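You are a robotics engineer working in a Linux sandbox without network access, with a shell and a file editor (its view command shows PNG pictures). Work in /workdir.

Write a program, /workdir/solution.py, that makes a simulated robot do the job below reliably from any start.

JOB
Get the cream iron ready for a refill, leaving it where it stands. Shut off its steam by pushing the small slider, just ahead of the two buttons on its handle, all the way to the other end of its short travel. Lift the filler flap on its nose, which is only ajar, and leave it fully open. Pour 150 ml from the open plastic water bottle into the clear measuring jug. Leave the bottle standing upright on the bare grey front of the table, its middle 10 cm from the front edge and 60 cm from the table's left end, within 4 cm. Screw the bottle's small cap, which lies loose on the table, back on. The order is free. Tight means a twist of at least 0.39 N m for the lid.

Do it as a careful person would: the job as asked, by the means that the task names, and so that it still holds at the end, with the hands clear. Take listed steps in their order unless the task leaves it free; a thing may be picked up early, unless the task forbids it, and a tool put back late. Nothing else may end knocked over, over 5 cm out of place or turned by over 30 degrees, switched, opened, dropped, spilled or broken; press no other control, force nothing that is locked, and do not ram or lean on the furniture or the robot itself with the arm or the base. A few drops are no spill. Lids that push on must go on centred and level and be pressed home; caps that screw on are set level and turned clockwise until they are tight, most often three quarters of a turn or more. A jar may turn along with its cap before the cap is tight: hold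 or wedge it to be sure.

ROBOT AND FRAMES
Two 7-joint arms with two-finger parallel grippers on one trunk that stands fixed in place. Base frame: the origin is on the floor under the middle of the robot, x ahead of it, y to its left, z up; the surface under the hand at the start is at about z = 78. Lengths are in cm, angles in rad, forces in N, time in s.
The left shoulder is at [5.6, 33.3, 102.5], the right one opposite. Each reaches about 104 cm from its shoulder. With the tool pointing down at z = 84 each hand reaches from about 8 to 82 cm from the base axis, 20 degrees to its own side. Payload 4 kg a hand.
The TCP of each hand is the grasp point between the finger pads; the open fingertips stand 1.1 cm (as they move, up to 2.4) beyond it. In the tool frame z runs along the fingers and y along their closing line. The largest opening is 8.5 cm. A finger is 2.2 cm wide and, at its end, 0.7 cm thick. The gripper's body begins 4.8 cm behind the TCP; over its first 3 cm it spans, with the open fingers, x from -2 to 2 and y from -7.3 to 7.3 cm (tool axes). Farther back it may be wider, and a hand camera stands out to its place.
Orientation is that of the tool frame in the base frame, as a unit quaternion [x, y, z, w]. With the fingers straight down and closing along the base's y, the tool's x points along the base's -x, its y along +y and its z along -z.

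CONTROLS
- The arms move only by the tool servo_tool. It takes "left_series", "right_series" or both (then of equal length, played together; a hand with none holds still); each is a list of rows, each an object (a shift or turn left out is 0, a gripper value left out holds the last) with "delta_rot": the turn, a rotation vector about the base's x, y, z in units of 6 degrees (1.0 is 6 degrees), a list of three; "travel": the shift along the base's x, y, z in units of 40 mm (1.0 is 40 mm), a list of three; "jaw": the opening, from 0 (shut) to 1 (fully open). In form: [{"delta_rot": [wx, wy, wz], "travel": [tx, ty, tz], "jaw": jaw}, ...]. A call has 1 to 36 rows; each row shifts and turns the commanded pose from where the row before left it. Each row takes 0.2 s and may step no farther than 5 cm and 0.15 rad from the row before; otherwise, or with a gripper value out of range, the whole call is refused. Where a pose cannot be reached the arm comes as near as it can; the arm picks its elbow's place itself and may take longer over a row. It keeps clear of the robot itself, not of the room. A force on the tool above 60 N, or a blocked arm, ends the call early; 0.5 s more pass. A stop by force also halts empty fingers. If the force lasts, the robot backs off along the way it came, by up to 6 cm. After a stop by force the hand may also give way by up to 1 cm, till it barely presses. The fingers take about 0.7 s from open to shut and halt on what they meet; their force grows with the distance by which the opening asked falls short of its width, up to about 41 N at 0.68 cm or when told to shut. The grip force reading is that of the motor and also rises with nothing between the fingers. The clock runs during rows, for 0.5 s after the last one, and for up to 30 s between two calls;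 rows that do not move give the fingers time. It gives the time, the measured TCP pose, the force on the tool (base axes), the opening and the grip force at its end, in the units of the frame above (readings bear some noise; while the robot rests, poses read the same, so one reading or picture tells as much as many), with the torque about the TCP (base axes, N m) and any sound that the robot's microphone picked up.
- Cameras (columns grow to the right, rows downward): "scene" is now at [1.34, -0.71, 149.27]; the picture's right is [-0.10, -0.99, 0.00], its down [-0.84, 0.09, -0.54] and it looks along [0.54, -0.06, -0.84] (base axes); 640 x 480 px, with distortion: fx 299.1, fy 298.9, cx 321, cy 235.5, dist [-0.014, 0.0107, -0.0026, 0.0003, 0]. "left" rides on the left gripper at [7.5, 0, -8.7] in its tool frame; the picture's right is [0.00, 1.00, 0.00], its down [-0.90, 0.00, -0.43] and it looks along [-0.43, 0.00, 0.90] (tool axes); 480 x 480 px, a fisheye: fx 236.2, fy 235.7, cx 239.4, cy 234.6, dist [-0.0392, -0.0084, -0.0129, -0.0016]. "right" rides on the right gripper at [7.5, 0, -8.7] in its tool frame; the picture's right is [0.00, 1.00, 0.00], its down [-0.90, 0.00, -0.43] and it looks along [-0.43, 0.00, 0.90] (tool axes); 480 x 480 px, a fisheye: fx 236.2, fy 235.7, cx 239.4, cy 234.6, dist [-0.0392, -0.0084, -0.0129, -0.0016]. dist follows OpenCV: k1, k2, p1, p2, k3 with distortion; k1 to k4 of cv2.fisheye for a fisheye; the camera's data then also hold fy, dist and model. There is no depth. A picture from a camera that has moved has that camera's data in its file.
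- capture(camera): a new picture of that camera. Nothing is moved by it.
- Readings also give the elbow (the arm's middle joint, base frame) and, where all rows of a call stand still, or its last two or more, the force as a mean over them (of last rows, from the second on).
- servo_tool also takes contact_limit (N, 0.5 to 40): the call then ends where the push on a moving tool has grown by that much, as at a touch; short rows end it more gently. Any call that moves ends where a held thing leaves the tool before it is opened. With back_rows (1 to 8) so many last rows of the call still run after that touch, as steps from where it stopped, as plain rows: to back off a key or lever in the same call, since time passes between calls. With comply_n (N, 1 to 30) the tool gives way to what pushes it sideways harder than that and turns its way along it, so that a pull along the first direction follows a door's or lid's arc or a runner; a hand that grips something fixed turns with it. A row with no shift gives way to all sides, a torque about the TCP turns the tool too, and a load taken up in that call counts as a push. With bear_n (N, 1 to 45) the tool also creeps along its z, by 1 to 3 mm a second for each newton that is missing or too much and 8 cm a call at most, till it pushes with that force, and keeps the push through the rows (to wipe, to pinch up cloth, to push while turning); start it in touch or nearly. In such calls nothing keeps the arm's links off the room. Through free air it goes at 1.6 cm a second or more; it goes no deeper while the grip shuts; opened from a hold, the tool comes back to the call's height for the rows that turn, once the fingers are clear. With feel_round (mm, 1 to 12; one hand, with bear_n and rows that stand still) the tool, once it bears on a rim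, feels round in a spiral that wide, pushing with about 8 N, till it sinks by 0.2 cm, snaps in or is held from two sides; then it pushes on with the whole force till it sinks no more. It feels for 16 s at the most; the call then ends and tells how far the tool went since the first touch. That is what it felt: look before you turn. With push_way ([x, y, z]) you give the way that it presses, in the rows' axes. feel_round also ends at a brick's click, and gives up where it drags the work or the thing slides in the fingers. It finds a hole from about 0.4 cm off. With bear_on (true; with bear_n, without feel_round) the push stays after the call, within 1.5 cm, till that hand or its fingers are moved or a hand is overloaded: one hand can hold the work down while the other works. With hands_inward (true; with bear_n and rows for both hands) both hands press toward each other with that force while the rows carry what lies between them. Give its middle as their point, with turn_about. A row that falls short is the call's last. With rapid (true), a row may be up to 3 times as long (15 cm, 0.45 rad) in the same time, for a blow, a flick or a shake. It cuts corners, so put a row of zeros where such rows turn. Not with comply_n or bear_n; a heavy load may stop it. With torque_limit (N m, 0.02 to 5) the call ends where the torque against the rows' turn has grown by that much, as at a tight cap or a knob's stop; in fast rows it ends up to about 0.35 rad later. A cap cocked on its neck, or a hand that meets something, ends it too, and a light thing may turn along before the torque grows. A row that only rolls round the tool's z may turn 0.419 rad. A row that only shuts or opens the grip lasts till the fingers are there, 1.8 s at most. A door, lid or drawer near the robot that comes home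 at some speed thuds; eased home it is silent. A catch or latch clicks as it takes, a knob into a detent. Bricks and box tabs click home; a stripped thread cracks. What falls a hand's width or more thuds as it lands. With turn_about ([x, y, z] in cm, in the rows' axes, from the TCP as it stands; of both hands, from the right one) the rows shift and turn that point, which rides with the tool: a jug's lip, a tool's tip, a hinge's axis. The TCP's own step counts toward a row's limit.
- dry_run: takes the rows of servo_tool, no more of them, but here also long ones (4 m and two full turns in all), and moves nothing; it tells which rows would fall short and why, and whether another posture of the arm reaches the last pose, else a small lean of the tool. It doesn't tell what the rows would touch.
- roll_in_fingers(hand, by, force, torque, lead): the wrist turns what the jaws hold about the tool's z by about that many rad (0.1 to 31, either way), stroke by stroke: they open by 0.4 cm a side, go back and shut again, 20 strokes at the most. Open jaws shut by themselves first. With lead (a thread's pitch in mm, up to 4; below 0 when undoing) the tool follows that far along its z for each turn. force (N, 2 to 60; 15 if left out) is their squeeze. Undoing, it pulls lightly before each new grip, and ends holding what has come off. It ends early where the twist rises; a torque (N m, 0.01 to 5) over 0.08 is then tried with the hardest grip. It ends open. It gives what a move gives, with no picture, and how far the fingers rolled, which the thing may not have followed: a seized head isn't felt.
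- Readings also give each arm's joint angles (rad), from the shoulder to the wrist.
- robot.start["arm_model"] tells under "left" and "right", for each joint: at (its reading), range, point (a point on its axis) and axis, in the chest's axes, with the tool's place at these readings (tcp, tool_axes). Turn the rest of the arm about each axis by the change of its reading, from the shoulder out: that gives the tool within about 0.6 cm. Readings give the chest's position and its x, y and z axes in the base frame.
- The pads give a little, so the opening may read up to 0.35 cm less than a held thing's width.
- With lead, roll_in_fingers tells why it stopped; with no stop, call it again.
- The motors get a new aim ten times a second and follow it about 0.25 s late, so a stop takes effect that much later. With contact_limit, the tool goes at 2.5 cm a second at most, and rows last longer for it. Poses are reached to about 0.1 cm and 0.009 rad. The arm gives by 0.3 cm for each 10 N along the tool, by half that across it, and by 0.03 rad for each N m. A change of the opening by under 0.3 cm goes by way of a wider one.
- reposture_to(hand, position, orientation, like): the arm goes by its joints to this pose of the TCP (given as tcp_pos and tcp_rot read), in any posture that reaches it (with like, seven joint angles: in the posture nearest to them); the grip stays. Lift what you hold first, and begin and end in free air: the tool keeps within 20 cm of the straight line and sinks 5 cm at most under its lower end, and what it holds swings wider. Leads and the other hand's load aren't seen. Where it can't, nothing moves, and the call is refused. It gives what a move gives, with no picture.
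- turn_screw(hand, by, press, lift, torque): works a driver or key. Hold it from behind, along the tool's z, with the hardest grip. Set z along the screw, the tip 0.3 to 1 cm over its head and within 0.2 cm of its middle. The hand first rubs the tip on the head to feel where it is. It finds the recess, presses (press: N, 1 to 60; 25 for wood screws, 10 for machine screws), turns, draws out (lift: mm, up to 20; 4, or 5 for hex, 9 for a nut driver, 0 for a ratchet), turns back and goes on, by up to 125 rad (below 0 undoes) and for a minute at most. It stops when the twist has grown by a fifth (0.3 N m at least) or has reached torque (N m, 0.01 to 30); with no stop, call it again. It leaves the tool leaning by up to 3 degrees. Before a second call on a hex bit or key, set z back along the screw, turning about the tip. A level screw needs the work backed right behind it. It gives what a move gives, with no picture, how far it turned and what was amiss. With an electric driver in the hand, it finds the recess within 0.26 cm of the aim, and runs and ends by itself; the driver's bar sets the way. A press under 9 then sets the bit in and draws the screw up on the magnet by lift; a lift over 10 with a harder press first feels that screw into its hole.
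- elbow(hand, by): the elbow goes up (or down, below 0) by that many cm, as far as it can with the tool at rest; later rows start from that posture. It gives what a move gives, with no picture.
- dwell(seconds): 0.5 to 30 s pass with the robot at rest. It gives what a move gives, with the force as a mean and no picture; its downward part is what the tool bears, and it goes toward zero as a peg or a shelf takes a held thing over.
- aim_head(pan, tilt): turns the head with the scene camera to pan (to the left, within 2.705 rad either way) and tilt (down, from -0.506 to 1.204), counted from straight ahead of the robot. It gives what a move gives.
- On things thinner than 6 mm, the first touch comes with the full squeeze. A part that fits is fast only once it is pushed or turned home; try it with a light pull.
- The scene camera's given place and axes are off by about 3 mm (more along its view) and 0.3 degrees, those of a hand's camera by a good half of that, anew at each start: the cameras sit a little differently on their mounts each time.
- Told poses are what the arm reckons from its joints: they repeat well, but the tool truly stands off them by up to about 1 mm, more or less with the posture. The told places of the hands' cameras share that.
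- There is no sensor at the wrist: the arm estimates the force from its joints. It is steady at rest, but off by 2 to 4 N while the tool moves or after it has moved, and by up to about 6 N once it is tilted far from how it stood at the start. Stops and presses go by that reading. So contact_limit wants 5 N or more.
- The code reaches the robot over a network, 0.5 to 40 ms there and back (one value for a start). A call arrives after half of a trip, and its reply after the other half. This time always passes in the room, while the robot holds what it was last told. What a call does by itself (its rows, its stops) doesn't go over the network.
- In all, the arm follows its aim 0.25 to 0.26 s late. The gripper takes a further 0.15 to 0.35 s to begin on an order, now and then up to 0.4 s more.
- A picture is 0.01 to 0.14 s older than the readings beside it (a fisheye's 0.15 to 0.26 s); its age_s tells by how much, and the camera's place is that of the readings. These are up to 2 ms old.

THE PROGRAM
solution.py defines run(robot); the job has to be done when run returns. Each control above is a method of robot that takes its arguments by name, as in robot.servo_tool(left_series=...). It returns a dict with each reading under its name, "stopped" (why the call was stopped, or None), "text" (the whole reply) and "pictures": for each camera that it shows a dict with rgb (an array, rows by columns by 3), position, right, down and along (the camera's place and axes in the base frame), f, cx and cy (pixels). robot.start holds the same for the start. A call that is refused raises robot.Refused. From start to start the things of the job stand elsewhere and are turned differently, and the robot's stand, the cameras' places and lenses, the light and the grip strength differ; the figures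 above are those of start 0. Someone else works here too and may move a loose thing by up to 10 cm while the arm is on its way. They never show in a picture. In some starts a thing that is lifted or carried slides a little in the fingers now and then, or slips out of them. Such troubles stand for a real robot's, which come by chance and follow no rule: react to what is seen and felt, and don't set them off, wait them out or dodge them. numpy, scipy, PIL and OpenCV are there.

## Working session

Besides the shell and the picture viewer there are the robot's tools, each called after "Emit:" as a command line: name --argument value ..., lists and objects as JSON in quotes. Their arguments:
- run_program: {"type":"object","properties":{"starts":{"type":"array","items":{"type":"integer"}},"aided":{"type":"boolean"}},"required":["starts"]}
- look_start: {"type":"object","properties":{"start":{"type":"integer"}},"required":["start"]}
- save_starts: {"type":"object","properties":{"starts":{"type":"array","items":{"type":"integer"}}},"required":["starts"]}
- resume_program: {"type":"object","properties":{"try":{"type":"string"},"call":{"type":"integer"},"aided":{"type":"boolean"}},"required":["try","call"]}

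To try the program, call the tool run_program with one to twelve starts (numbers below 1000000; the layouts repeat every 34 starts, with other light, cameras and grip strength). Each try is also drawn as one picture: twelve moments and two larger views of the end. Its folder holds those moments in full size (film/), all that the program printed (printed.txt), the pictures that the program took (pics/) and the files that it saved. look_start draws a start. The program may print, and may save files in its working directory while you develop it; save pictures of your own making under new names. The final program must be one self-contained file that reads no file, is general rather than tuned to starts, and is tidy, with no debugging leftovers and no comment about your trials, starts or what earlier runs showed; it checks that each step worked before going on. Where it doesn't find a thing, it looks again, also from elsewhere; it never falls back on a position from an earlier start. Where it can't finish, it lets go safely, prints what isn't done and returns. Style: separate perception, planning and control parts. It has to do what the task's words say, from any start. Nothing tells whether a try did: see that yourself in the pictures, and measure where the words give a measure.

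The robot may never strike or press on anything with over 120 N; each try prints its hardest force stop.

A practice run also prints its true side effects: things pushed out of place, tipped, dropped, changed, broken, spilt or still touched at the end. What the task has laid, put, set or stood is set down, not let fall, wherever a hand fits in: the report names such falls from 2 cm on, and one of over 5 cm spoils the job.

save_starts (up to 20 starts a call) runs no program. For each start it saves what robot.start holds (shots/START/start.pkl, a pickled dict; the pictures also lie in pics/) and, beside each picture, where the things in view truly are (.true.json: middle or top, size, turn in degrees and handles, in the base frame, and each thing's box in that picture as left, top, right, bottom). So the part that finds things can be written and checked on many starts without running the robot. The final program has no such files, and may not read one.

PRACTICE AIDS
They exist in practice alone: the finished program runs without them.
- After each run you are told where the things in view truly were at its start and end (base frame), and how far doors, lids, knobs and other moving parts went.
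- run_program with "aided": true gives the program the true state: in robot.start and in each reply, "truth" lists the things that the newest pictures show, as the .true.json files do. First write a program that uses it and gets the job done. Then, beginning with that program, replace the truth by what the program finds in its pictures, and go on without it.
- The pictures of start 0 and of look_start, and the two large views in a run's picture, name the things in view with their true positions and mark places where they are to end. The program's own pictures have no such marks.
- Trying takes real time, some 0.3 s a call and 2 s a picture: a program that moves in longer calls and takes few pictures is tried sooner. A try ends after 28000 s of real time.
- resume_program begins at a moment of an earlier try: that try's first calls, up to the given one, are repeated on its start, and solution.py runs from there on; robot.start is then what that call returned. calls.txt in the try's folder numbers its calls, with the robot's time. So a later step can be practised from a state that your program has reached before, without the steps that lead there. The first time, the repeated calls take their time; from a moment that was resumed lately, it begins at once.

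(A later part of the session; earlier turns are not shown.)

```bash
cd /workdir; grep -h -o '{"name": "[^}]*slider[^}]*}' shots/*/pics/*.true.json | sed 's/, "box.*//; s/}$//' | sort | uniq -c; grep -h -o '{"name": "[^}]*filler[^}]*}' shots/*/pics/*.true.json | sed 's/, "box.*//; s/}$//' | sort | uniq -c;  grep -h -o '{"name": "dress[^}]*}' shots/*/pics/*.true.json | sed 's/, "box.*//; s/}$//' | sort | uniq -c | head -5; grep -h -o '{"name": "steam iron[^}]*}' shots/*/pics/*.true.json | sed 's/, "box.*//; s/}$//' | sort | uniq -c; python3 -c "
from PIL import Image
W=Image.new('RGB',(1500,1000))
im=Image.open('shots/1/pics/000_scene.png')
W.paste(im.crop((260,125,360,235)).resize((700,770),Image.LANCZOS),(0,0))
W.paste(im.crop((290,225,520,355)).resize((800,452),Image.LANCZOS),(700,0))
im=Image.open('shots/1/pics/000_right.png')
W.paste(im.crop((80,40,400,260)).resize((800,550),Image.LANCZOS),(700,452))
W.save('tmp/a.png')"
```

```text
      3 {"name": "iron's steam slider", "centre": [75.1, -3.0, 91.5], "moves": "slides", "axis": [-0.82, -0.39, 0.43], "now": 0.8, "shut_open": [0.0, 0.8]
      6 {"name": "iron's steam slider", "centre": [75.1, 2.0, 91.5], "moves": "slides", "axis": [-0.82, -0.39, 0.43], "now": 0.8, "shut_open": [0.0, 0.8]
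      3 {"name": "iron's steam slider", "centre": [75.1, 7.0, 91.5], "moves": "slides", "axis": [-0.82, -0.39, 0.43], "now": 0.8, "shut_open": [0.0, 0.8]
      3 {"name": "iron's steam slider", "centre": [80.1, -3.0, 91.5], "moves": "slides", "axis": [-0.82, -0.39, 0.43], "now": 0.8, "shut_open": [0.0, 0.8]
      9 {"name": "iron's filler flap", "centre": [79.1, -1.1, 88.7], "moves": "turns", "axis": [0.43, -0.9, 0.0], "pivot": [76.9, -2.1, 90.1], "now": 20.0, "shut_open": [0.0, 100.0]
     45 {"name": "iron's filler flap", "centre": [79.1, 3.9, 88.7], "moves": "turns", "axis": [0.43, -0.9, 0.0], "pivot": [76.9, 2.9, 90.1], "now": 20.0, "shut_open": [0.0, 100.0]
     21 {"name": "iron's filler flap", "centre": [79.1, 8.9, 88.7], "moves": "turns", "axis": [0.43, -0.9, 0.0], "pivot": [76.9, 7.9, 90.1], "now": 20.0, "shut_open": [0.0, 100.0]
      6 {"name": "iron's filler flap", "centre": [84.1, -1.1, 88.7], "moves": "turns", "axis": [0.43, -0.9, 0.0], "pivot": [81.9, -2.1, 90.1], "now": 20.0, "shut_open": [0.0, 100.0]
     33 {"name": "iron's filler flap", "centre": [84.1, 3.9, 88.7], "moves": "turns", "axis": [0.43, -0.9, 0.0], "pivot": [81.9, 2.9, 90.1], "now": 20.0, "shut_open": [0.0, 100.0]
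      6 {"name": "iron's filler flap", "centre": [84.1, 8.9, 88.7], "moves": "turns", "axis": [0.43, -0.9, 0.0], "pivot": [81.9, 7.9, 90.1], "now": 20.0, "shut_open": [0.0, 100.0]
      6 {"name": "dress's near shoulder ruffle", "centre": [66.1, 32.9, 78.7], "corners": [[73.2, 31.3, 78.5], [61.6, 37.2, 78.5], [58.4, 36.0, 78.4], [71.8, 28.2, 78.2]], "top_z": 79.6, "own_corners": [[58.4, 36.0, 78.4], [62.8, 31.4, 78.2], [71.8, 28.2, 78.2], [67.9, 35.5, 78.4]], "lies_open": 1.0
      6 {"name": "dress's turned-over shoulder flap", "centre": [59.0, 40.7, 78.5], "corners": [[61.3, 38.2, 78.2], [59.8, 43.9, 78.2], [56.6, 42.9, 78.5], [57.6, 38.0, 78.4]], "top_z": 79.0, "own_corners": [[56.6, 42.9, 78.5], [57.6, 38.0, 78.4], [61.3, 38.2, 78.2], [59.8, 43.9, 78.2]], "lies_open": 1.0
      9 {"name": "steam iron", "centre": [70.0, -0.4, 85.1], "size": [29.4, 12.8, 13.8], "yaw": 26.0, "tilt": 0, "foot_top_z": [78.1, 92.0], "handles": [[65.9, -2.4, 90.5]]
     12 {"name": "steam iron", "centre": [70.0, -0.5, 85.1], "size": [29.4, 12.8, 13.8], "yaw": 26.0, "tilt": 0, "foot_top_z": [78.1, 92.0], "handles": [[65.9, -2.4, 90.5]]
      3 {"name": "steam iron", "centre": [70.0, -5.4, 85.1], "size": [29.4, 12.8, 13.8], "yaw": 26.0, "tilt": 0, "foot_top_z": [78.1, 92.0], "handles": [[65.9, -7.4, 90.5]]
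      3 {"name": "steam iron", "centre": [70.0, -5.5, 85.1], "size": [29.4, 12.8, 13.8], "yaw": 26.0, "tilt": 0, "foot_top_z": [78.1, 92.0], "handles": [[65.9, -7.4, 90.5]]
      6 {"name": "steam iron", "centre": [70.0, 4.5, 85.1], "size": [29.4, 12.8, 13.8], "yaw": 26.0, "tilt": 0, "foot_top_z": [78.1, 92.0], "handles": [[65.9, 2.6, 90.5]]
      6 {"name": "steam iron", "centre": [70.0, 4.6, 85.1], "size": [29.4, 12.8, 13.8], "yaw": 26.0, "tilt": 0, "foot_top_z": [78.1, 92.0], "handles": [[65.9, 2.6, 90.5]]
     12 {"name": "steam iron", "centre": [75.0, -0.5, 85.1], "size": [29.4, 12.8, 13.8], "yaw": 26.0, "tilt": 0, "foot_top_z": [78.1, 92.0], "handles": [[70.9, -2.4, 90.5]]
```

View /workdir/tmp/a.png

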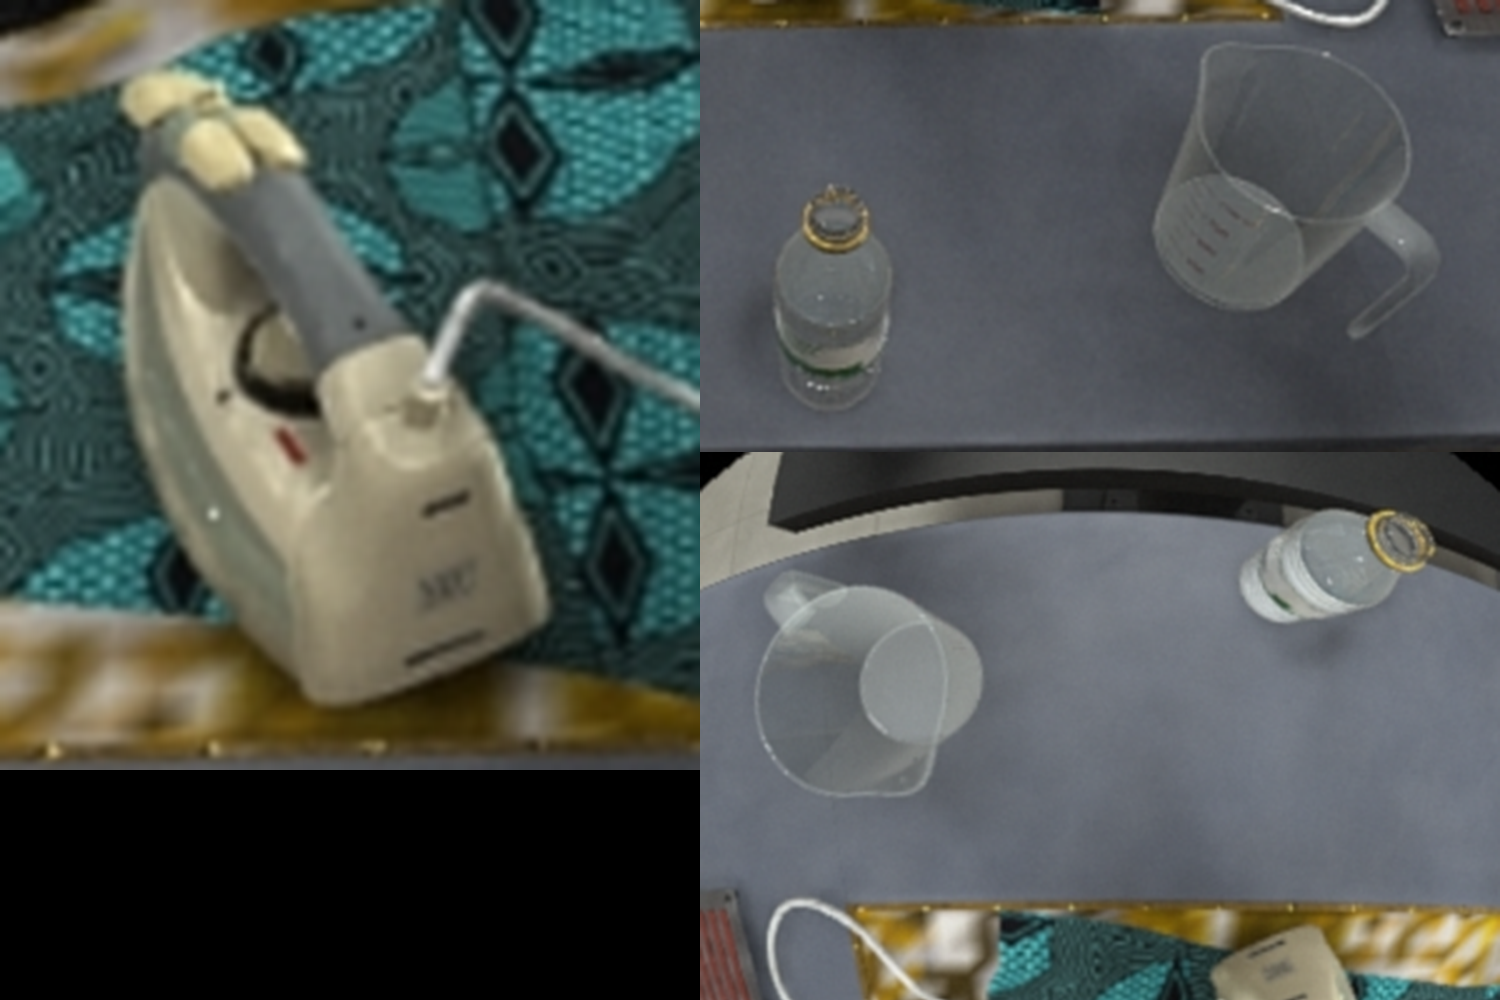

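```bash
mkdir -p /workdir/src /workdir/exp; cd /workdir; cat > exp/base.py <<'E'
import json, pickle, time
import numpy as np, cv2
from scipy.spatial.transform import Rotation as Rot
np.set_printoptions(precision=2, suppress=True, linewidth=160)
def V(*a): return np.array(a, float)
def unit(v): v=np.asarray(v,float); return v/np.linalg.norm(v)
def rot(axis, ang): return Rot.from_rotvec(unit(axis)*ang).as_matrix()
def tool(heading, pitch, roll=0.0):
    """fingers point to heading (deg), pitch deg below horizontal, camera on top"""
    h,p=np.radians(heading),np.radians(pitch)
    z=V(np.cos(h)*np.cos(p),np.sin(h)*np.cos(p),-np.sin(p))
    x=V(np.cos(h)*np.sin(p),np.sin(h)*np.sin(p),np.cos(p))
    R=np.column_stack([x,np.cross(z,x),z])
    return R@rot([0,0,1],np.radians(roll))
class Bot:
    def __init__(s, robot):
        s.r=robot; s.st=dict(robot.start); s.n=0
    def call(s,name,**kw):
        r=getattr(s.r,name)(**kw); s.st.update(r); return r
    def pose(s,h): return V(*s.st[h+'_tcp_pos']), Rot.from_quat(s.st[h+'_tcp_rot']).as_matrix()
    def follow(s,h,poses,jaw=None,**kw):
        r=None
        for i in range(0,len(poses),36):
            p,R=s.pose(h); rows=[]
            for q,Q in poses[i:i+36]:
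                row={'travel':((q-p)/4).tolist(),'delta_rot':(Rot.from_matrix(Q@R.T).as_rotvec()/np.radians(6)).tolist()}
                if jaw is not None: row['jaw']=jaw
                rows.append(row); p,R=q,Q
            r=s.call('servo_tool',**{h+'_series':rows},**kw)
            if r['stopped']: print('STOP',r['stopped']); break
        return r
    def move(s,h,q=None,Q=None,step=3.0,rstep=0.1,jaw=None,**kw):
        p,R=s.pose(h); q=p if q is None else np.asarray(q,float); Q=R if Q is None else Q
        w=Rot.from_matrix(Q@R.T).as_rotvec()
        n=max(1,int(np.ceil(max(np.linalg.norm(q-p)/step,np.linalg.norm(w)/rstep))))
        r=s.follow(h,[(p+(q-p)*k/n,Rot.from_rotvec(w*k/n).as_matrix()@R) for k in range(1,n+1)],jaw,**kw)
        p,R=s.pose(h); e=np.linalg.norm(p-q); a=np.linalg.norm(Rot.from_matrix(Q@R.T).as_rotvec())
        print(f"{h} at {p} err {e:.2f} {a:.3f} F {s.st[h+'_ft_force']} w {s.st[h+'_grip_width']} q {s.st[h+'_joint angles']}")
        return r
    def jaw(s,h,j): return s.call('servo_tool',**{h+'_series':[{'jaw':j}]})
    def snap(s,cam,name):
        r=s.call('capture',camera=cam); p=r['pictures'][cam]
        pickle.dump({'pic':p,'st':{k:v for k,v in s.st.items() if k not in('pictures','arm_model')}},open(f'{name}.pkl','wb'))
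        return p
    def truth(s,name):
        for t in s.st.get('truth',[]):
            if t['name']==name: return t
CAM=V(7.5,0,-8.7); LOOK=unit([-0.43,0,0.9])
def view(target,dist,Q):
    return np.asarray(target,float)-Q@(LOOK*dist+CAM)
E
cat > exp/e1.py <<'E'
def run(robot):
    b=Bot(robot)
    print(type(robot.start.get('truth')), robot.start.get('truth'))
    r=b.move('right',V(43,-14,116))
    print(r.keys()); print(r['text']); print(r['pictures'].keys())
    r=b.call('capture',camera='right'); print(r.keys()); print(r['text'])
    S=V(76,2.4,91)
    # right hand, camera below/behind as at the start
    Q=tool(26,50,180)
    b.move('right',view(S,30,Q),Q)
    b.snap('right','a')
    b.snap('scene','a2')
    Q=tool(26,50,90)
    b.move('right',view(S,30,Q),Q)
    Q=tool(26,50,0)
    b.move('right',view(S,25,Q),Q)
    b.snap('right','b')
    b.move('right',view(S,17,Q),Q)
    b.snap('right','c')
    b.snap('scene','c2')
    b.move('right',V(45,-25,115),Q)
    Q=tool(-50,40,90)
    b.move('left',V(50,30,112),Q)
    Q=tool(-50,30,0)
    b.move('left',V(55,30,108),Q)
    b.move('left',view(S,22,Q),Q)
    b.snap('left','d')
    Q=tool(-64,15,0)
    b.move('left',view(S,20,Q),Q)
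    b.snap('left','e')
    b.snap('scene','e2')
E
cat exp/base.py exp/e1.py > solution.py
```

```text
(no output)
```

Emit:
run_program --starts '[0]' --aided true

```text
start 0: the program ran to its end; ended at 20 s after 19 calls; force stops 0; side effects: none; picture: runs/003_start0/film.png
truly, at the start (base frame, cm): iron's filler flap middle [79.1, 3.9, 88.7], turned to 20.0 degrees (shut 0.0, open 100.0); water bottle middle [48.9, 26.8, 88.6], turned -151.0 degrees; measuring jug middle [35.6, -22.8, 85.2], turned -120.0 degrees; bare front of the table top [37.0, -6.0, 78.0], turned -90.0 degrees; lid middle [34.0, 22.0, 78.6], turned -90.0 degrees; iron's spray button middle [72.6, -0.3, 91.7], slid to -0.0 (shut 0.0, open 0.3); iron's steam burst button middle [71.8, 1.5, 91.7], slid to -0.0 (shut 0.0, open 0.3); iron's heat dial middle [67.7, -1.5, 85.3], turned to 0.0 degrees (shut 0.0, open 270.0); steam iron middle [70.0, -0.5, 85.1], turned 26.0 degrees
truly, at the end (base frame, cm): iron's steam slider middle [75.1, 2.0, 91.5], slid to 0.8 (shut 0.0, open 0.8); iron's filler flap middle [79.1, 3.9, 88.7], turned to 20.0 degrees (shut 0.0, open 100.0); water bottle middle [48.9, 26.8, 88.6], turned -151.0 degrees; measuring jug middle [35.6, -22.8, 85.2], turned -120.0 degrees; bare front of the table top [37.0, -6.0, 78.0], turned -90.0 degrees; iron's steam burst button middle [71.8, 1.5, 91.7], slid to -0.0 (shut 0.0, open 0.3); iron's spray button middle [72.6, -0.3, 91.7], slid to -0.0 (shut 0.0, open 0.3); iron's heat dial middle [67.7, -1.5, 85.3], turned to 0.0 degrees (shut 0.0, open 270.0); steam iron middle [70.0, -0.5, 85.1], turned 26.0 degrees; teal print dress middle [77.5, 13.6, 78.2], its own corners [[55.2,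 49.4, 78.0], [54.5, -28.6, 78.0], [104.1, -28.4, 78.0], [84.5, 47.5, 78.0]], 100% lying open; dress's far shoulder ruffle middle [81.1, 20.2, 78.8], its own corners [[76.8, 34.1, 78.4], [74.6, 21.4, 78.2], [92.4, 7.6, 78.5], [79.4, 33.7, 78.7]], 100% lying open; dress's near shoulder ruffle middle [66.1, 32.9, 78.7], its own corners [[58.4, 36.0, 78.4], [62.8, 31.4, 78.2], [71.8, 28.2, 78.2], [67.9, 35.5, 78.4]], 100% lying open; dress's striped collar flap middle [69.4, 41.5, 78.8], its own corners [[68.2, 45.6, 78.5], [68.1, 37.8, 78.5], [70.4, 37.8, 78.8], [70.3, 45.1, 78.5]], 100% lying open; drawstring of the olive shorts middle [96.1, 33.4, 79.8]; dress's turned-over shoulder flap middle [59.0, 40.7, 78.5], its own corners [[56.6, 42.9, 78.5], [57.6, 38.0, 78.4], [61.3, 38.2, 78.2], [59.8, 43.9, 78.2]], 100% lying open; drawstring of the olive shorts middle [101.7, 35.2, 80.0]
truly, parts that move: iron's filler flap turns from 0 (shut) to 100 (open) degrees: 20 at the start, 20 to 20 on the way, 20 at the end; iron's spray button slides from 0 (shut) to 3 (open) mm: -0 at the start, -0 to -0 on the way, -0 at the end; iron's steam burst button slides from 0 (shut) to 3 (open) mm: -0 at the start, -0 to -0 on the way, -0 at the end; iron's heat dial turns from 0 (shut) to 270 (open) degrees: 0 at the start, 0 to 0 on the way, 0 at the end; iron's steam slider slides from 0 (shut) to 8 (open) mm: 8 at the start, 8 to 8 on the way, 8 at the end
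.545, 1.19, 0.15, 1.696, 2.532]
dict_keys(['stopped', 'text', 'clock', 'left_tcp_pos', 'left_tcp_rot', 'left_ft_force', 'left_moment', 'left_grip_width', 'left_gripper_force', 'left_joint angles', 'left_elbow', 'right_tcp_pos', 'right_tcp_rot', 'right_ft_force', 'right_moment', 'right_grip_width', 'right_gripper_force', 'right_joint angles', 'right_elbow', "right joints allow a turn about the tool's z of", 'chest position', 'chest axes', 'head pan, tilt', 'truth', 'pictures'])
clock: 1.2
left_tcp_pos: [37.55, 26.49, 116.43]
left_tcp_rot: [0.003, 1.0, 0.001, -0.002]
left_ft_force: [-0.1, 0.6, -0.5]
left_moment: [0.03, -0.2, 0.0]
left_grip_width: 8.51
left_gripper_force: 0.2
left_joint angles: [-0.899, 0.49, -1.799, 1.431, 0.49, 1.805, 2.339]
left_elbow: [17.0, 48.89, 139.9]
right_tcp_pos: [43.02, -14.01, 116.03]
right_tcp_rot: [0.0, 1.0, 0.001, 0.001]
right_ft_force: [-1.6, -0.4, -0.8]
right_moment: [0.02, -0.03, 0.12]
right_grip_width: 8.51
right_gripper_force: 0.1
right_joint angles: [0.103, 0.291, -0.545, 1.19, 0.15, 1.696, 2.532]
right_elbow: [17.8, -32.4, 142.89]
right joints allow a turn about the tool's z of: [5.76, -0.524]
chest position: [0.01, -0.0, 102.48]
chest axes: [[1.0, 0.0, 0.0], [0.0, 1.0, 0.0], [0.0, 0.0, 1.0]]
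head pan, tilt: [-0.101, 0.998]
dict_keys([])
dict_keys(['stopped', 'text', 'taken', 'truth', 'pictures'])
taken
right at [ 61.61  -4.57 101.51] err 0.08 0.002 F [-2.0, -0.8, 0.2] w 8.51 q [0.157, 0.426, -0.454, 1.719, 0.606, 0.389, 2.597]
right at [ 65.08  -6.27 103.45] err 3.43 0.701 F [-2.6, -1.3, 0.9] w 8.51 q [-0.321, 1.028, -1.653, 1.593, 1.576, 1.183, 3.06]
right at [ 65.06  -6.25 103.46] err 7.82 2.271 F [-3.2, -2.2, -0.1] w 8.51 q [-0.321, 1.026, -1.651, 1.593, 1.576, 1.183, 3.06]
right at [ 65.14  -6.32 103.32] err 12.16 2.246 F [-1.4, 0.2, 1.2] w 8.51 q [-0.298, 1.14, -1.785, 1.618, 1.717, 1.333, 3.061]
right at [ 65.05  -6.5  103.42] err 29.64 2.234 F [-0.7, -1.5, 0.5] w 8.51 q [-0.325, 1.016, -1.641, 1.616, 1.599, 1.175, 3.067]
left at [ 50.03  30.07 111.99] err 0.08 0.004 F [-0.1, -0.5, 1.5] w 8.51 q [-1.452, 0.89, -1.909, 1.866, 0.496, 0.813, 2.0]
left at [ 55.01  29.94 107.96] err 0.07 0.004 F [-0.8, -0.1, 1.8] w 8.51 q [-1.395, 0.824, -1.527, 1.934, -0.079, 0.483, 1.122]
left at [70.41  9.01 98.28] err 0.04 0.005 F [-0.3, -1.1, 1.1] w 8.51 q [-0.522, 0.929, -1.045, 1.698, -0.061, 0.052, 0.995]
left at [72.16 10.31 94.54] err 0.07 0.006 F [1.0, -0.6, 0.9] w 8.51 q [-0.674, 1.459, -1.368, 1.513, 0.117, 0.304, 1.395]
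```

```bash
cd /workdir; ls -R runs/003_start0 | head -60; head -c 1500 runs/003_start0/printed.txt; cat runs/003_start0/calls.txt | cut -c1-200 | head -8; cat > tmp/mont.py <<'E'
import sys,pickle,numpy as np,cv2
from PIL import Image
# usage: mont.py out cols scale file[:x0,y0,x1,y1] ...
out,cols,sc=sys.argv[1],int(sys.argv[2]),int(sys.argv[3])
ims=[]
for a in sys.argv[4:]:
    f,_,c=a.partition(':')
    im=Image.fromarray(pickle.load(open(f,'rb'))['pic']['rgb']) if f.endswith('pkl') else Image.open(f).convert('RGB')
    if c: im=im.crop(tuple(map(int,c.split(','))))
    k=sc/max(im.size); ims.append(im.resize((int(im.size[0]*k),int(im.size[1]*k)),Image.LANCZOS))
h=max(i.size[1] for i in ims)
W=Image.new('RGB',(cols*sc,((len(ims)+cols-1)//cols)*h))
for i,im in enumerate(ims): W.paste(im,((i%cols)*sc,(i//cols)*h))
W.save(out)
E
R=runs/003_start0; D=$(dirname $(find $R -name a.pkl)); python3 tmp/mont.py tmp/a.png 2 720 $D/a.pkl $D/d.pkl $D/e.pkl $D/e2.pkl
```

```text
runs/003_start0:
a.pkl
a2.pkl
b.pkl
c.pkl
c2.pkl
calls.txt
d.pkl
e.pkl
e2.pkl
film
film.png
pics
printed.txt
solution.py

runs/003_start0/film:
00_0s.png
01_0s.png
02_4s.png
03_4s.png
04_8s.png
05_8s.png
06_16s.png
07_16s.png
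08_20s.png
09_20s.png
10_20s.png
11_20s.png

runs/003_start0/pics:
000_left.json
000_left.png
000_right.json
000_right.png
000_scene.json
000_scene.png
002_right.json
002_right.png
004_right.json
004_right.png
005_scene.json
005_scene.png
008_right.json
008_right.png
010_right.json
010_right.png
011_scene.json
011_scene.png
017_left.json
017_left.png
019_left.json
019_left.png
020_scene.json
020_scene.png
<class 'list'> [{'name': "iron's filler flap", 'centre': [79.1, 3.9, 88.7], 'moves': 'turns', 'axis': [0.43, -0.9, 0.0], 'pivot': [76.9, 2.9, 90.1], 'now': 20.0, 'shut_open': [0.0, 100.0]}, {'name': 'water bottle', 'centre': [48.9, 26.8, 88.6], 'size': [6.4, 6.4, 21.3], 'yaw': -151.0, 'tilt': 0, 'foot_top_z': [78.0, 99.3]}, {'name': 'measuring jug', 'centre': [35.6, -22.8, 85.2], 'size': [17.3, 12.0, 14.5], 'yaw': -120.0, 'tilt': 0, 'foot_top_z': [78.0, 92.5], 'handles': [[31.6, -29.8, 86.0]]}, {'name': 'bare front of the table', 'top': [37.0, -6.0, 78.0], 'size': [124.0, 27.0], 'yaw': -90.0}, {'name': 'lid', 'centre': [34.0, 22.0, 78.6], 'size': [3.2, 3.2, 1.3], 'yaw': -90.0, 'tilt': 0, 'foot_top_z': [78.0, 79.3]}, {'name': "iron's spray button", 'centre': [72.6, -0.3, 91.7], 'moves': 'slides', 'axis': [0.0, 0.0, -1.0], 'now': -0.0, 'shut_open': [0.0, 0.3]}, {'name': "iron's steam burst button", 'centre': [71.8, 1.5, 91.7], 'moves': 'slides', 'axis': [0.0, 0.0, -1.0], 'now': -0.0, 'shut_open': [0.0, 0.3]}, {'name': "iron's heat dial", 'centre': [67.7, -1.5, 85.3], 'handles': [[67.7, -1.5, 86.0]], 'moves': 'turns', 'axis': [0.0, 0.0, 1.0], 'pivot': [67.7, -1.5, 85.2], 'now': 0.0, 'shut_open': [0.0, 270.0]}, {'name': 'steam iron', 'centre': [70.0, -0.5, 85.1], 'size': [29.4, 12.8, 13.8], 'yaw': 26.0, 'tilt': 0, 'foot_top_z': [78.1, 92.0], 'handles': [[65.9, -2.4, 90.5]]}]
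right at [ 43.02 -14.01 116.03] err 0.04 0.000 F [-1.6, -0.4, -0.8] w 8.51 q [0.103, 0.291, -0.545, 1.19, 1 1.2 s servo_tool
2 1.2 s capture
3 3.8 s servo_tool
4 3.8 s capture
5 3.8 s capture
6 6.7 s servo_tool
7 7.4 s servo_tool
8 7.4 s capture
```

View /workdir/tmp/a.png

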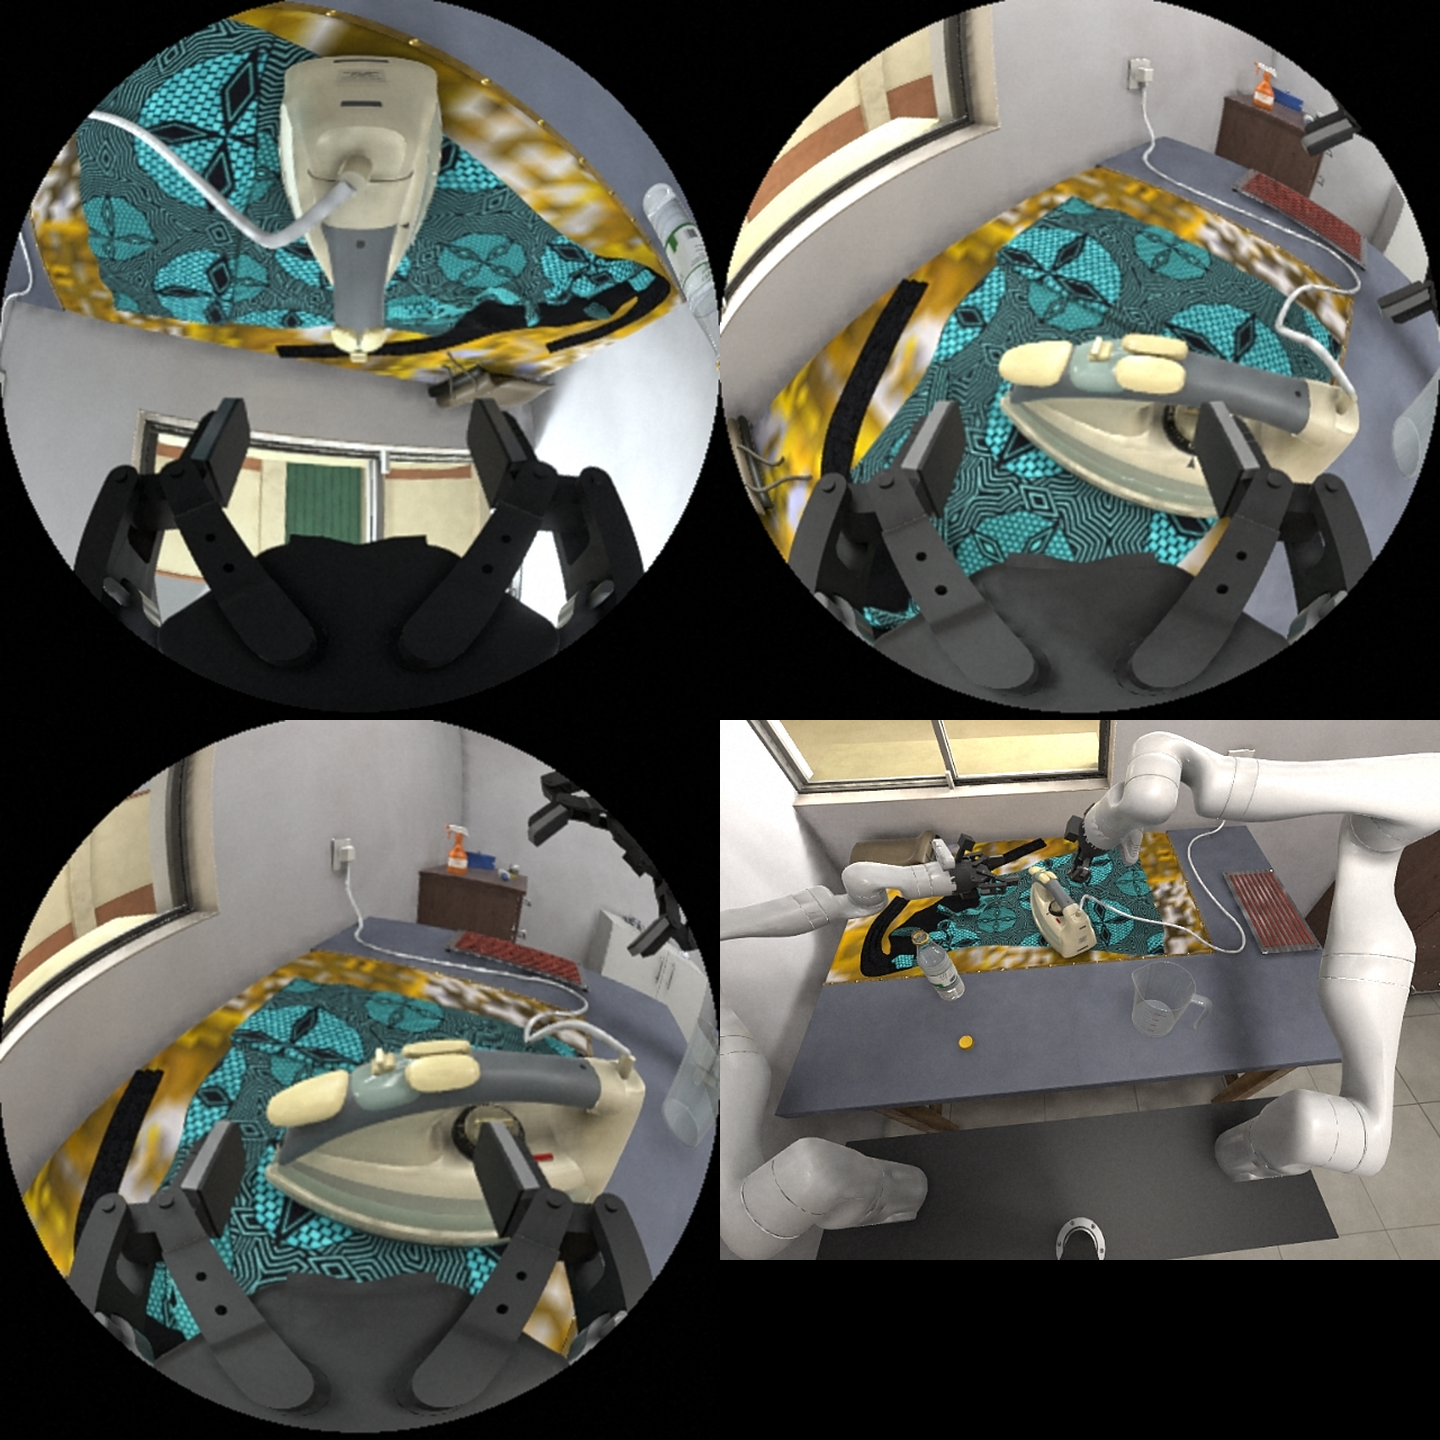

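```bash
cd /workdir; cat > exp/kin.py <<'E'
class Kin:
    def __init__(s, m, chest):
        s.at=V(*m['at']); s.lo,s.hi=np.array(m['range']).T
        s.pt=np.array(m['point'])+chest; s.ax=np.array([unit(a) for a in m['axis']])
        s.tcp=V(*m['tcp'])+chest; s.R=Rot.from_matrix(np.array(m['tool_axes']).T).as_matrix()
    def fk(s,q):
        R=np.eye(3); t=np.zeros(3); P=[];A=[]
        Rs=Rot.from_rotvec(s.ax*(np.asarray(q)-s.at)[:,None]).as_matrix()
        for i in range(7):
            P.append(R@s.pt[i]+t); A.append(R@s.ax[i])
            t=t+R@(s.pt[i]-Rs[i]@s.pt[i]); R=R@Rs[i]
        return R@s.tcp+t,R@s.R,np.array(P),np.array(A)
    def ik(s,p,R,q,it=80):
        q=np.array(q,float)
        for _ in range(it):
            x,X,P,A=s.fk(q)
            e=np.r_[p-x,30*Rot.from_matrix(R@X.T).as_rotvec()]
            if np.linalg.norm(e)<0.03: return q
            J=np.vstack([np.cross(A,x-P).T,30*A.T])
            d=J.T@np.linalg.solve(J@J.T+np.eye(6)*2,e)
            q=np.clip(q+d*min(1,0.4/np.abs(d).max()),s.lo+0.03,s.hi-0.03)
        return None
E
cat > tmp/k1.py <<'E'
exec(open('exp/base.py').read()); exec(open('exp/kin.py').read())
d=pickle.load(open('shots/0/start.pkl','rb'))
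K={h:Kin(d['arm_model'][h],V(*d['chest position'])) for h in('left','right')}
x,X,P,A=K['left'].fk([-0.674, 1.459, -1.368, 1.513, 0.117, 0.304, 1.395]); print(x,X,tool(-64,15),P)
for h in K:
    x,X,P,A=K[h].fk(np.zeros(7)); print(h,x,X,P,A,sep='\n')
E
python3 tmp/k1.py; D=runs/003_start0; python3 tmp/mont.py tmp/a.png 2 760 $D/d.pkl:175,190,325,290 $D/e.pkl:170,190,330,300
```

```text
[72.16 10.31 94.47] [[ 0.11 -0.9   0.42]
 [-0.23 -0.44 -0.87]
 [ 0.97  0.   -0.26]] [[ 0.11 -0.9   0.42]
 [-0.23 -0.44 -0.87]
 [ 0.97  0.   -0.26]] [[  6.01  33.    89.64]
 [  5.67  33.42 102.48]
 [ 21.61  46.97 104.82]
 [ 37.97  59.87 107.79]
 [ 52.02  44.85 104.38]
 [ 59.15  37.26 102.35]
 [ 66.18  22.68  98.1 ]]
left
[  6.02  32.85 206.95]
[[-1. -0.  0.]
 [ 0. -1. -0.]
 [ 0. -0.  1.]]
[[  6.01  33.    89.64]
 [  6.01  33.53 102.48]
 [  6.01  34.18 123.52]
 [  6.02  33.53 144.55]
 [  6.01  32.9  165.4 ]
 [  6.02  32.88 176.  ]
 [  6.02  32.86 192.74]]
[[ 0.  0. -1.]
 [-0.  1.  0.]
 [ 0.  0.  1.]
 [-0.  1.  0.]
 [-0.  0.  1.]
 [ 0.  1.  0.]
 [ 0.  0.  1.]]
right
[  6.01 -32.87 206.95]
[[-1.  0. -0.]
 [-0. -1.  0.]
 [-0.  0.  1.]]
[[  6.01 -33.    89.64]
 [  6.01 -33.54 102.48]
 [  6.01 -34.17 123.52]
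 [  6.01 -33.54 144.56]
 [  6.01 -32.9  165.4 ]
 [  6.01 -32.89 176.  ]
 [  6.01 -32.87 192.74]]
[[ 0.  0.  1.]
 [-0.  1.  0.]
 [-0. -0. -1.]
 [-0.  1.  0.]
 [-0.  0. -1.]
 [-0.  1.  0.]
 [ 0. -0. -1.]]
```

View /workdir/tmp/a.png

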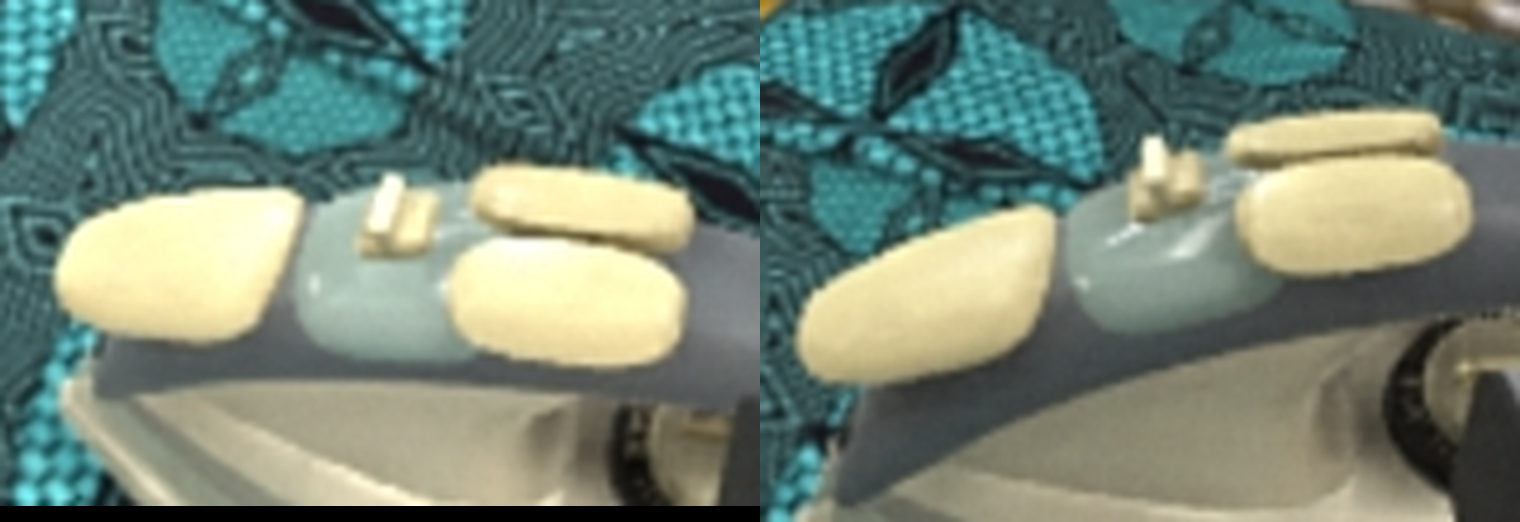

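```bash
cd /workdir; cat >> exp/kin.py <<'E'
def kins(robot): return {h:Kin(robot.start['arm_model'][h],V(*robot.start['chest position'])) for h in('left','right')}
def solve(K,p,R,q0,n=30,minz=100):
    rng=np.random.default_rng(0); best=None
    for i in range(n):
        q=K.ik(p,R,np.clip(np.array(q0)+(rng.normal(size=7)*0.9 if i else 0),K.lo,K.hi))
        if q is None: continue
        P=K.fk(q)[2]
        c=np.abs(q-q0).sum()*0.3+max(0,125-P[3][2])*0.1+3*np.maximum(0,0.35-np.minimum(q-K.lo,K.hi-q)).sum()+(5 if P[3][2]<minz else 0)
        if best is None or c<best[0]: best=(c,q)
    return None if best is None else best[1]
def goto(b,K,h,p,R):
    q=solve(K[h],p,R,np.array(b.st[h+'_joint angles']))
    if q is None: print('NO IK',p); return False
    try: r=b.call('reposture_to',hand=h,position=list(map(float,p)),orientation=Rot.from_matrix(R).as_quat().tolist(),like=q.tolist())
    except b.r.Refused as e: print('refused',e); return False
    print('goto',h,b.pose(h)[0],p,r['stopped'],b.st[h+'_joint angles'],q); return True
E
cat > exp/e2.py <<'E'
def run(robot):
    b=Bot(robot); K=kins(robot)
    b.move('right',V(40,-40,118))
    S=V(76.5,2.7,90)
    h='left'
    b.move(h,V(45,25,116))
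    Q=tool(-64,40,180); b.move(h,V(68,22,108),Q)
    for i,(hd,pt,d) in enumerate([(-64,50,15),(-64,35,15),(-64,24,15),(-64,18,15),(-80,24,16),(-40,24,15)]):
        Q=tool(hd,pt,180); b.move(h,view(S,d,Q),Q); b.snap(h,f'i{i}')
    b.move(h,V(62,15,112),tool(-25,50,180))
    goto(b,K,h,V(64,10,112),tool(-25,45,0))
    for i,(hd,pt,d) in enumerate([(-25,45,17),(-25,60,16),(-50,55,16),(0,55,16),(15,60,16)]):
        Q=tool(hd,pt,0); b.move(h,view(S,d,Q),Q); b.snap(h,f'j{i}')
    b.move(h,V(50,25,112),tool(-20,60,0))
    L=V(34,22,78.6)
    goto(b,K,h,V(40,22,100),tool(0,90,180))
    Q=tool(0,90,180); b.move(h,V(34,22,88),Q); b.snap(h,'l0')
    b.move(h,V(34,22,81),Q); b.snap(h,'l1')
    b.move(h,V(34,22,105),Q)
    B=V(45,-2.8,92)
    Q=tool(-60,35,180); b.move(h,view(B,20,Q)+V(0,0,5),Q);  b.snap(h,'b0')
    Q=tool(-60,25,180); b.move(h,view(B+V(0,0,-3),20,Q),Q);  b.snap(h,'b1')
    Q=tool(-60,25,180); b.move(h,view(B+V(0,0,6),16,Q),Q);  b.snap(h,'b2')
    h='right'; J=V(42.3,-22,86)
    Q=tool(50,50,180); b.move(h,V(35,-45,110),Q); b.move(h,view(J,24,Q),Q); b.snap(h,'k0')
    Q=tool(60,30,180); b.move(h,view(J,23,Q),Q); b.snap(h,'k1')
E
cat exp/base.py exp/kin.py exp/e2.py > solution.py
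```

```text
(no output)
```

Emit:
run_program --starts '[3]' --aided true

```text
start 3: the program ran to its end; ended at 67 s after 45 calls; force stops 0; side effects: none; picture: runs/004_start3/film.png
truly, at the start (base frame, cm): iron's steam slider middle [75.1, 2.0, 91.5], slid to 0.8 (shut 0.0, open 0.8); iron's filler flap middle [79.1, 3.9, 88.7], turned to 20.0 degrees (shut 0.0, open 100.0); water bottle middle [45.0, -2.8, 88.6], turned -125.0 degrees; measuring jug middle [42.3, -21.4, 85.2], turned 92.0 degrees; bare front of the table top [37.0, -6.0, 78.0], turned -90.0 degrees; lid middle [34.0, 22.0, 78.6], turned -90.0 degrees
truly, at the end (base frame, cm): iron's steam slider middle [75.3, 1.7, 91.5], slid to 0.8 (shut 0.0, open 0.8); iron's filler flap middle [79.3, 3.5, 88.7], turned to 19.9 degrees (shut 0.0, open 100.0); water bottle middle [45.0, -2.8, 88.6], turned -125.0 degrees; measuring jug middle [42.3, -21.4, 85.2], turned 92.0 degrees; bare front of the table top [37.0, -6.0, 78.0], turned -90.0 degrees; iron's heat dial middle [67.9, -1.7, 85.4], turned to 0.0 degrees (shut 0.0, open 270.0); iron's steam burst button middle [71.9, 1.3, 91.8], slid to -0.0 (shut 0.0, open 0.3); steam iron middle [70.1, -0.6, 85.1], turned 24.0 degrees; lid middle [34.0, 22.0, 78.6], turned -90.0 degrees; iron's spray button middle [72.8, -0.5, 91.7], slid to -0.0 (shut 0.0, open 0.3); teal print dress middle [77.5, 13.6, 78.2], its own corners [[55.2, 49.4, 78.0], [54.5, -28.6, 78.0], [104.1, -28.4, 78.0], [84.5, 47.5, 78.0]], 100% lying open; iron's cord middle [77.7, -41.4, 81.2]
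truly, parts that move: iron's steam slider slides from 0 (shut) to 8 (open) mm: 8 at the start, 8 to 8 on the way, 8 at the end; iron's filler flap turns from 0 (shut) to 100 (open) degrees: 20 at the start, 19.9 to 20 on the way, 19.9 at the end; iron's steam burst button slides from 0 (shut) to 3 (open) mm: -0 at the start, -0 to 1.4 on the way, -0 at the end; iron's spray button slides from 0 (shut) to 3 (open) mm: -0 at the start, -0 to -0 on the way, -0 at the end; iron's heat dial turns from 0 (shut) to 270 (open) degrees: 0 at the start, 0 to 0 on the way, 0 at the end
.9] w 8.53 q [-0.414, 1.833, -1.962, 1.763, 2.382, 0.995, 2.529]
left at [ 62.03  14.97 111.8 ] err 0.20 0.002 F [-0.7, -3.1, 0.2] w 8.53 q [-0.393, 1.204, -2.203, 1.595, 1.696, 1.707, 2.332]
goto left [ 63.92   9.97 112.03] [ 64.  10. 112.] None [-0.419, 1.016, -1.899, 1.597, 1.602, 1.339, -0.901] [-0.4   1.06 -1.95  1.59  1.64  1.4  -0.9 ]
left at [72.17  4.75 94.67] err 0.10 0.004 F [0.0, -3.5, -0.2] w 8.53 q [-0.258, 1.29, -1.609, 1.56, 1.93, 1.131, -1.012]
left at [73.41  4.15 94.61] err 0.06 0.006 F [-0.1, -1.6, -0.2] w 8.53 q [-0.106, 1.258, -1.609, 1.175, 1.613, 1.307, -0.679]
left at [74.11  5.55 94.32] err 0.07 0.002 F [0.5, -3.0, 1.4] w 8.53 q [-0.243, 1.374, -1.759, 1.182, 1.518, 1.211, -0.103]
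left at [72.74  2.67 94.3 ] err 0.07 0.004 F [0.9, -2.0, 0.5] w 8.53 q [0.04, 1.211, -1.475, 1.216, 1.785, 1.415, -1.281]
left at [73.22  1.85 94.65] err 0.03 0.005 F [0.0, -2.4, -1.2] w 8.53 q [0.208, 1.225, -1.442, 0.908, 1.73, 1.571, -1.339]
left at [ 49.89  25.   111.92] err 0.14 0.009 F [-0.5, -1.4, 0.5] w 8.53 q [-0.759, 1.004, -2.241, 1.773, 1.262, 1.691, -0.922]
goto left [ 40.01  22.   100.01] [ 40.  22. 100.] None [-0.595, 0.906, -1.819, 1.798, 0.866, 1.62, 1.829] [-0.59  0.93 -1.84  1.8   0.88  1.64  1.81]
left at [33.97 21.96 87.99] err 0.05 0.007 F [-0.5, -0.8, 0.2] w 8.53 q [-0.562, 0.991, -1.679, 2.189, 1.035, 1.323, 1.553]
left at [34.02 21.99 81.02] err 0.03 0.003 F [-0.2, -0.3, 1.6] w 8.53 q [-0.487, 1.1, -1.497, 2.271, 1.237, 1.223, 1.436]
left at [ 34.03  22.03 104.98] err 0.05 0.002 F [-1.1, -0.7, 0.1] w 8.53 q [-0.675, 0.799, -1.99, 1.827, 0.719, 1.676, 1.772]
left at [ 40.9    4.38 101.48] err 0.06 0.002 F [-1.1, -0.8, 0.8] w 8.53 q [-0.581, 1.237, -2.039, 2.368, 1.792, 1.038, 2.103]
left at [40.7   4.68 96.1 ] err 4.18 0.079 F [-0.9, -2.7, 1.5] w 8.53 q [-0.588, 1.374, -1.826, 2.531, 2.211, 1.004, 1.909]
left at [ 42.56   1.47 100.97] err 0.03 0.004 F [-0.2, -3.8, 0.8] w 8.53 q [-0.538, 1.316, -1.88, 2.438, 2.203, 0.969, 1.899]
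right at [ 35.08 -45.   109.99] err 0.08 0.004 F [1.3, -0.2, -0.5] w 8.53 q [-1.325, 1.482, -2.751, 1.861, 0.935, 1.904, 3.056]
right at [ 35.53 -30.01  94.06] err 0.05 0.006 F [0.8, -0.1, 0.9] w 8.53 q [-1.133, 1.616, -2.468, 2.464, 1.222, 1.541, 2.597]
STOP stopped in row 4 (right hand): the arm was blocked (upper arm on something outside); the commanded pose is now the measured one
right at [ 36.3  -31.99  91.1 ] err 1.18 0.099 F [0.6, 1.1, 0.2] w 8.53 q [-1.234, 2.091, -2.56, 2.433, 1.26, 1.632, 3.063]
```

```bash
cd /workdir; D=runs/004_start3; head -12 $D/printed.txt | cut -c1-170; C=130,130,350,350; python3 tmp/mont.py tmp/a.png 3 500 $D/i0.pkl:$C $D/i2.pkl:$C $D/i3.pkl:$C $D/i4.pkl:$C $D/j1.pkl:$C $D/j4.pkl:$C;  python3 tmp/mont.py tmp/b.png 3 500 $D/l0.pkl $D/l1.pkl:140,190,340,390 $D/b1.pkl $D/b2.pkl:130,100,350,320 $D/k0.pkl $D/k1.pkl
```

```text
right at [ 39.98 -40.05 117.97] err 0.06 0.002 F [2.3, 0.9, 1.9] w 8.53 q [-1.178, 0.274, -1.321, 1.316, 0.269, 1.749, 3.058]
left at [ 45.01  25.1  116.04] err 0.11 0.003 F [-1.4, 0.2, 1.4] w 8.53 q [0.258, 0.204, 0.086, 1.262, -0.021, 1.679, 2.965]
left at [ 63.64  22.58 109.5 ] err 4.65 0.257 F [-0.8, -3.4, 0.1] w 8.53 q [-0.494, 1.478, -2.515, 1.419, 1.588, 1.792, 3.063]
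left at [ 63.88  22.24 109.09] err 25.62 0.218 F [-1.6, -3.0, 0.7] w 8.53 q [-0.487, 1.48, -2.506, 1.412, 1.588, 1.789, 3.061]
left at [ 64.    21.96 108.69] err 24.74 0.316 F [-1.6, -3.6, 1.5] w 8.53 q [-0.485, 1.491, -2.503, 1.419, 1.592, 1.778, 3.06]
left at [ 64.22  21.7  108.25] err 24.16 0.465 F [-0.8, -3.1, 1.2] w 8.53 q [-0.485, 1.503, -2.498, 1.429, 1.599, 1.763, 3.06]
left at [ 64.52  21.38 107.75] err 23.57 0.548 F [-1.6, -2.2, 1.3] w 8.53 q [-0.496, 1.511, -2.477, 1.44, 1.595, 1.73, 3.061]
left at [ 64.52  21.28 107.68] err 23.00 0.618 F [-1.8, -2.2, 1.0] w 8.53 q [-0.483, 1.522, -2.496, 1.443, 1.613, 1.747, 3.06]
left at [73.33  5.39 93.13] err 0.27 0.008 F [-1.0, -3.0, 3.9] w 8.53 q [-0.414, 1.833, -1.962, 1.763, 2.382, 0.995, 2.529]
left at [ 62.03  14.97 111.8 ] err 0.20 0.002 F [-0.7, -3.1, 0.2] w 8.53 q [-0.393, 1.204, -2.203, 1.595, 1.696, 1.707, 2.332]
goto left [ 63.92   9.97 112.03] [ 64.  10. 112.] None [-0.419, 1.016, -1.899, 1.597, 1.602, 1.339, -0.901] [-0.4   1.06 -1.95  1.59  1.64  1.4  -0.9 ]
left at [72.17  4.75 94.67] err 0.10 0.004 F [0.0, -3.5, -0.2] w 8.53 q [-0.258, 1.29, -1.609, 1.56, 1.93, 1.131, -1.012]
```

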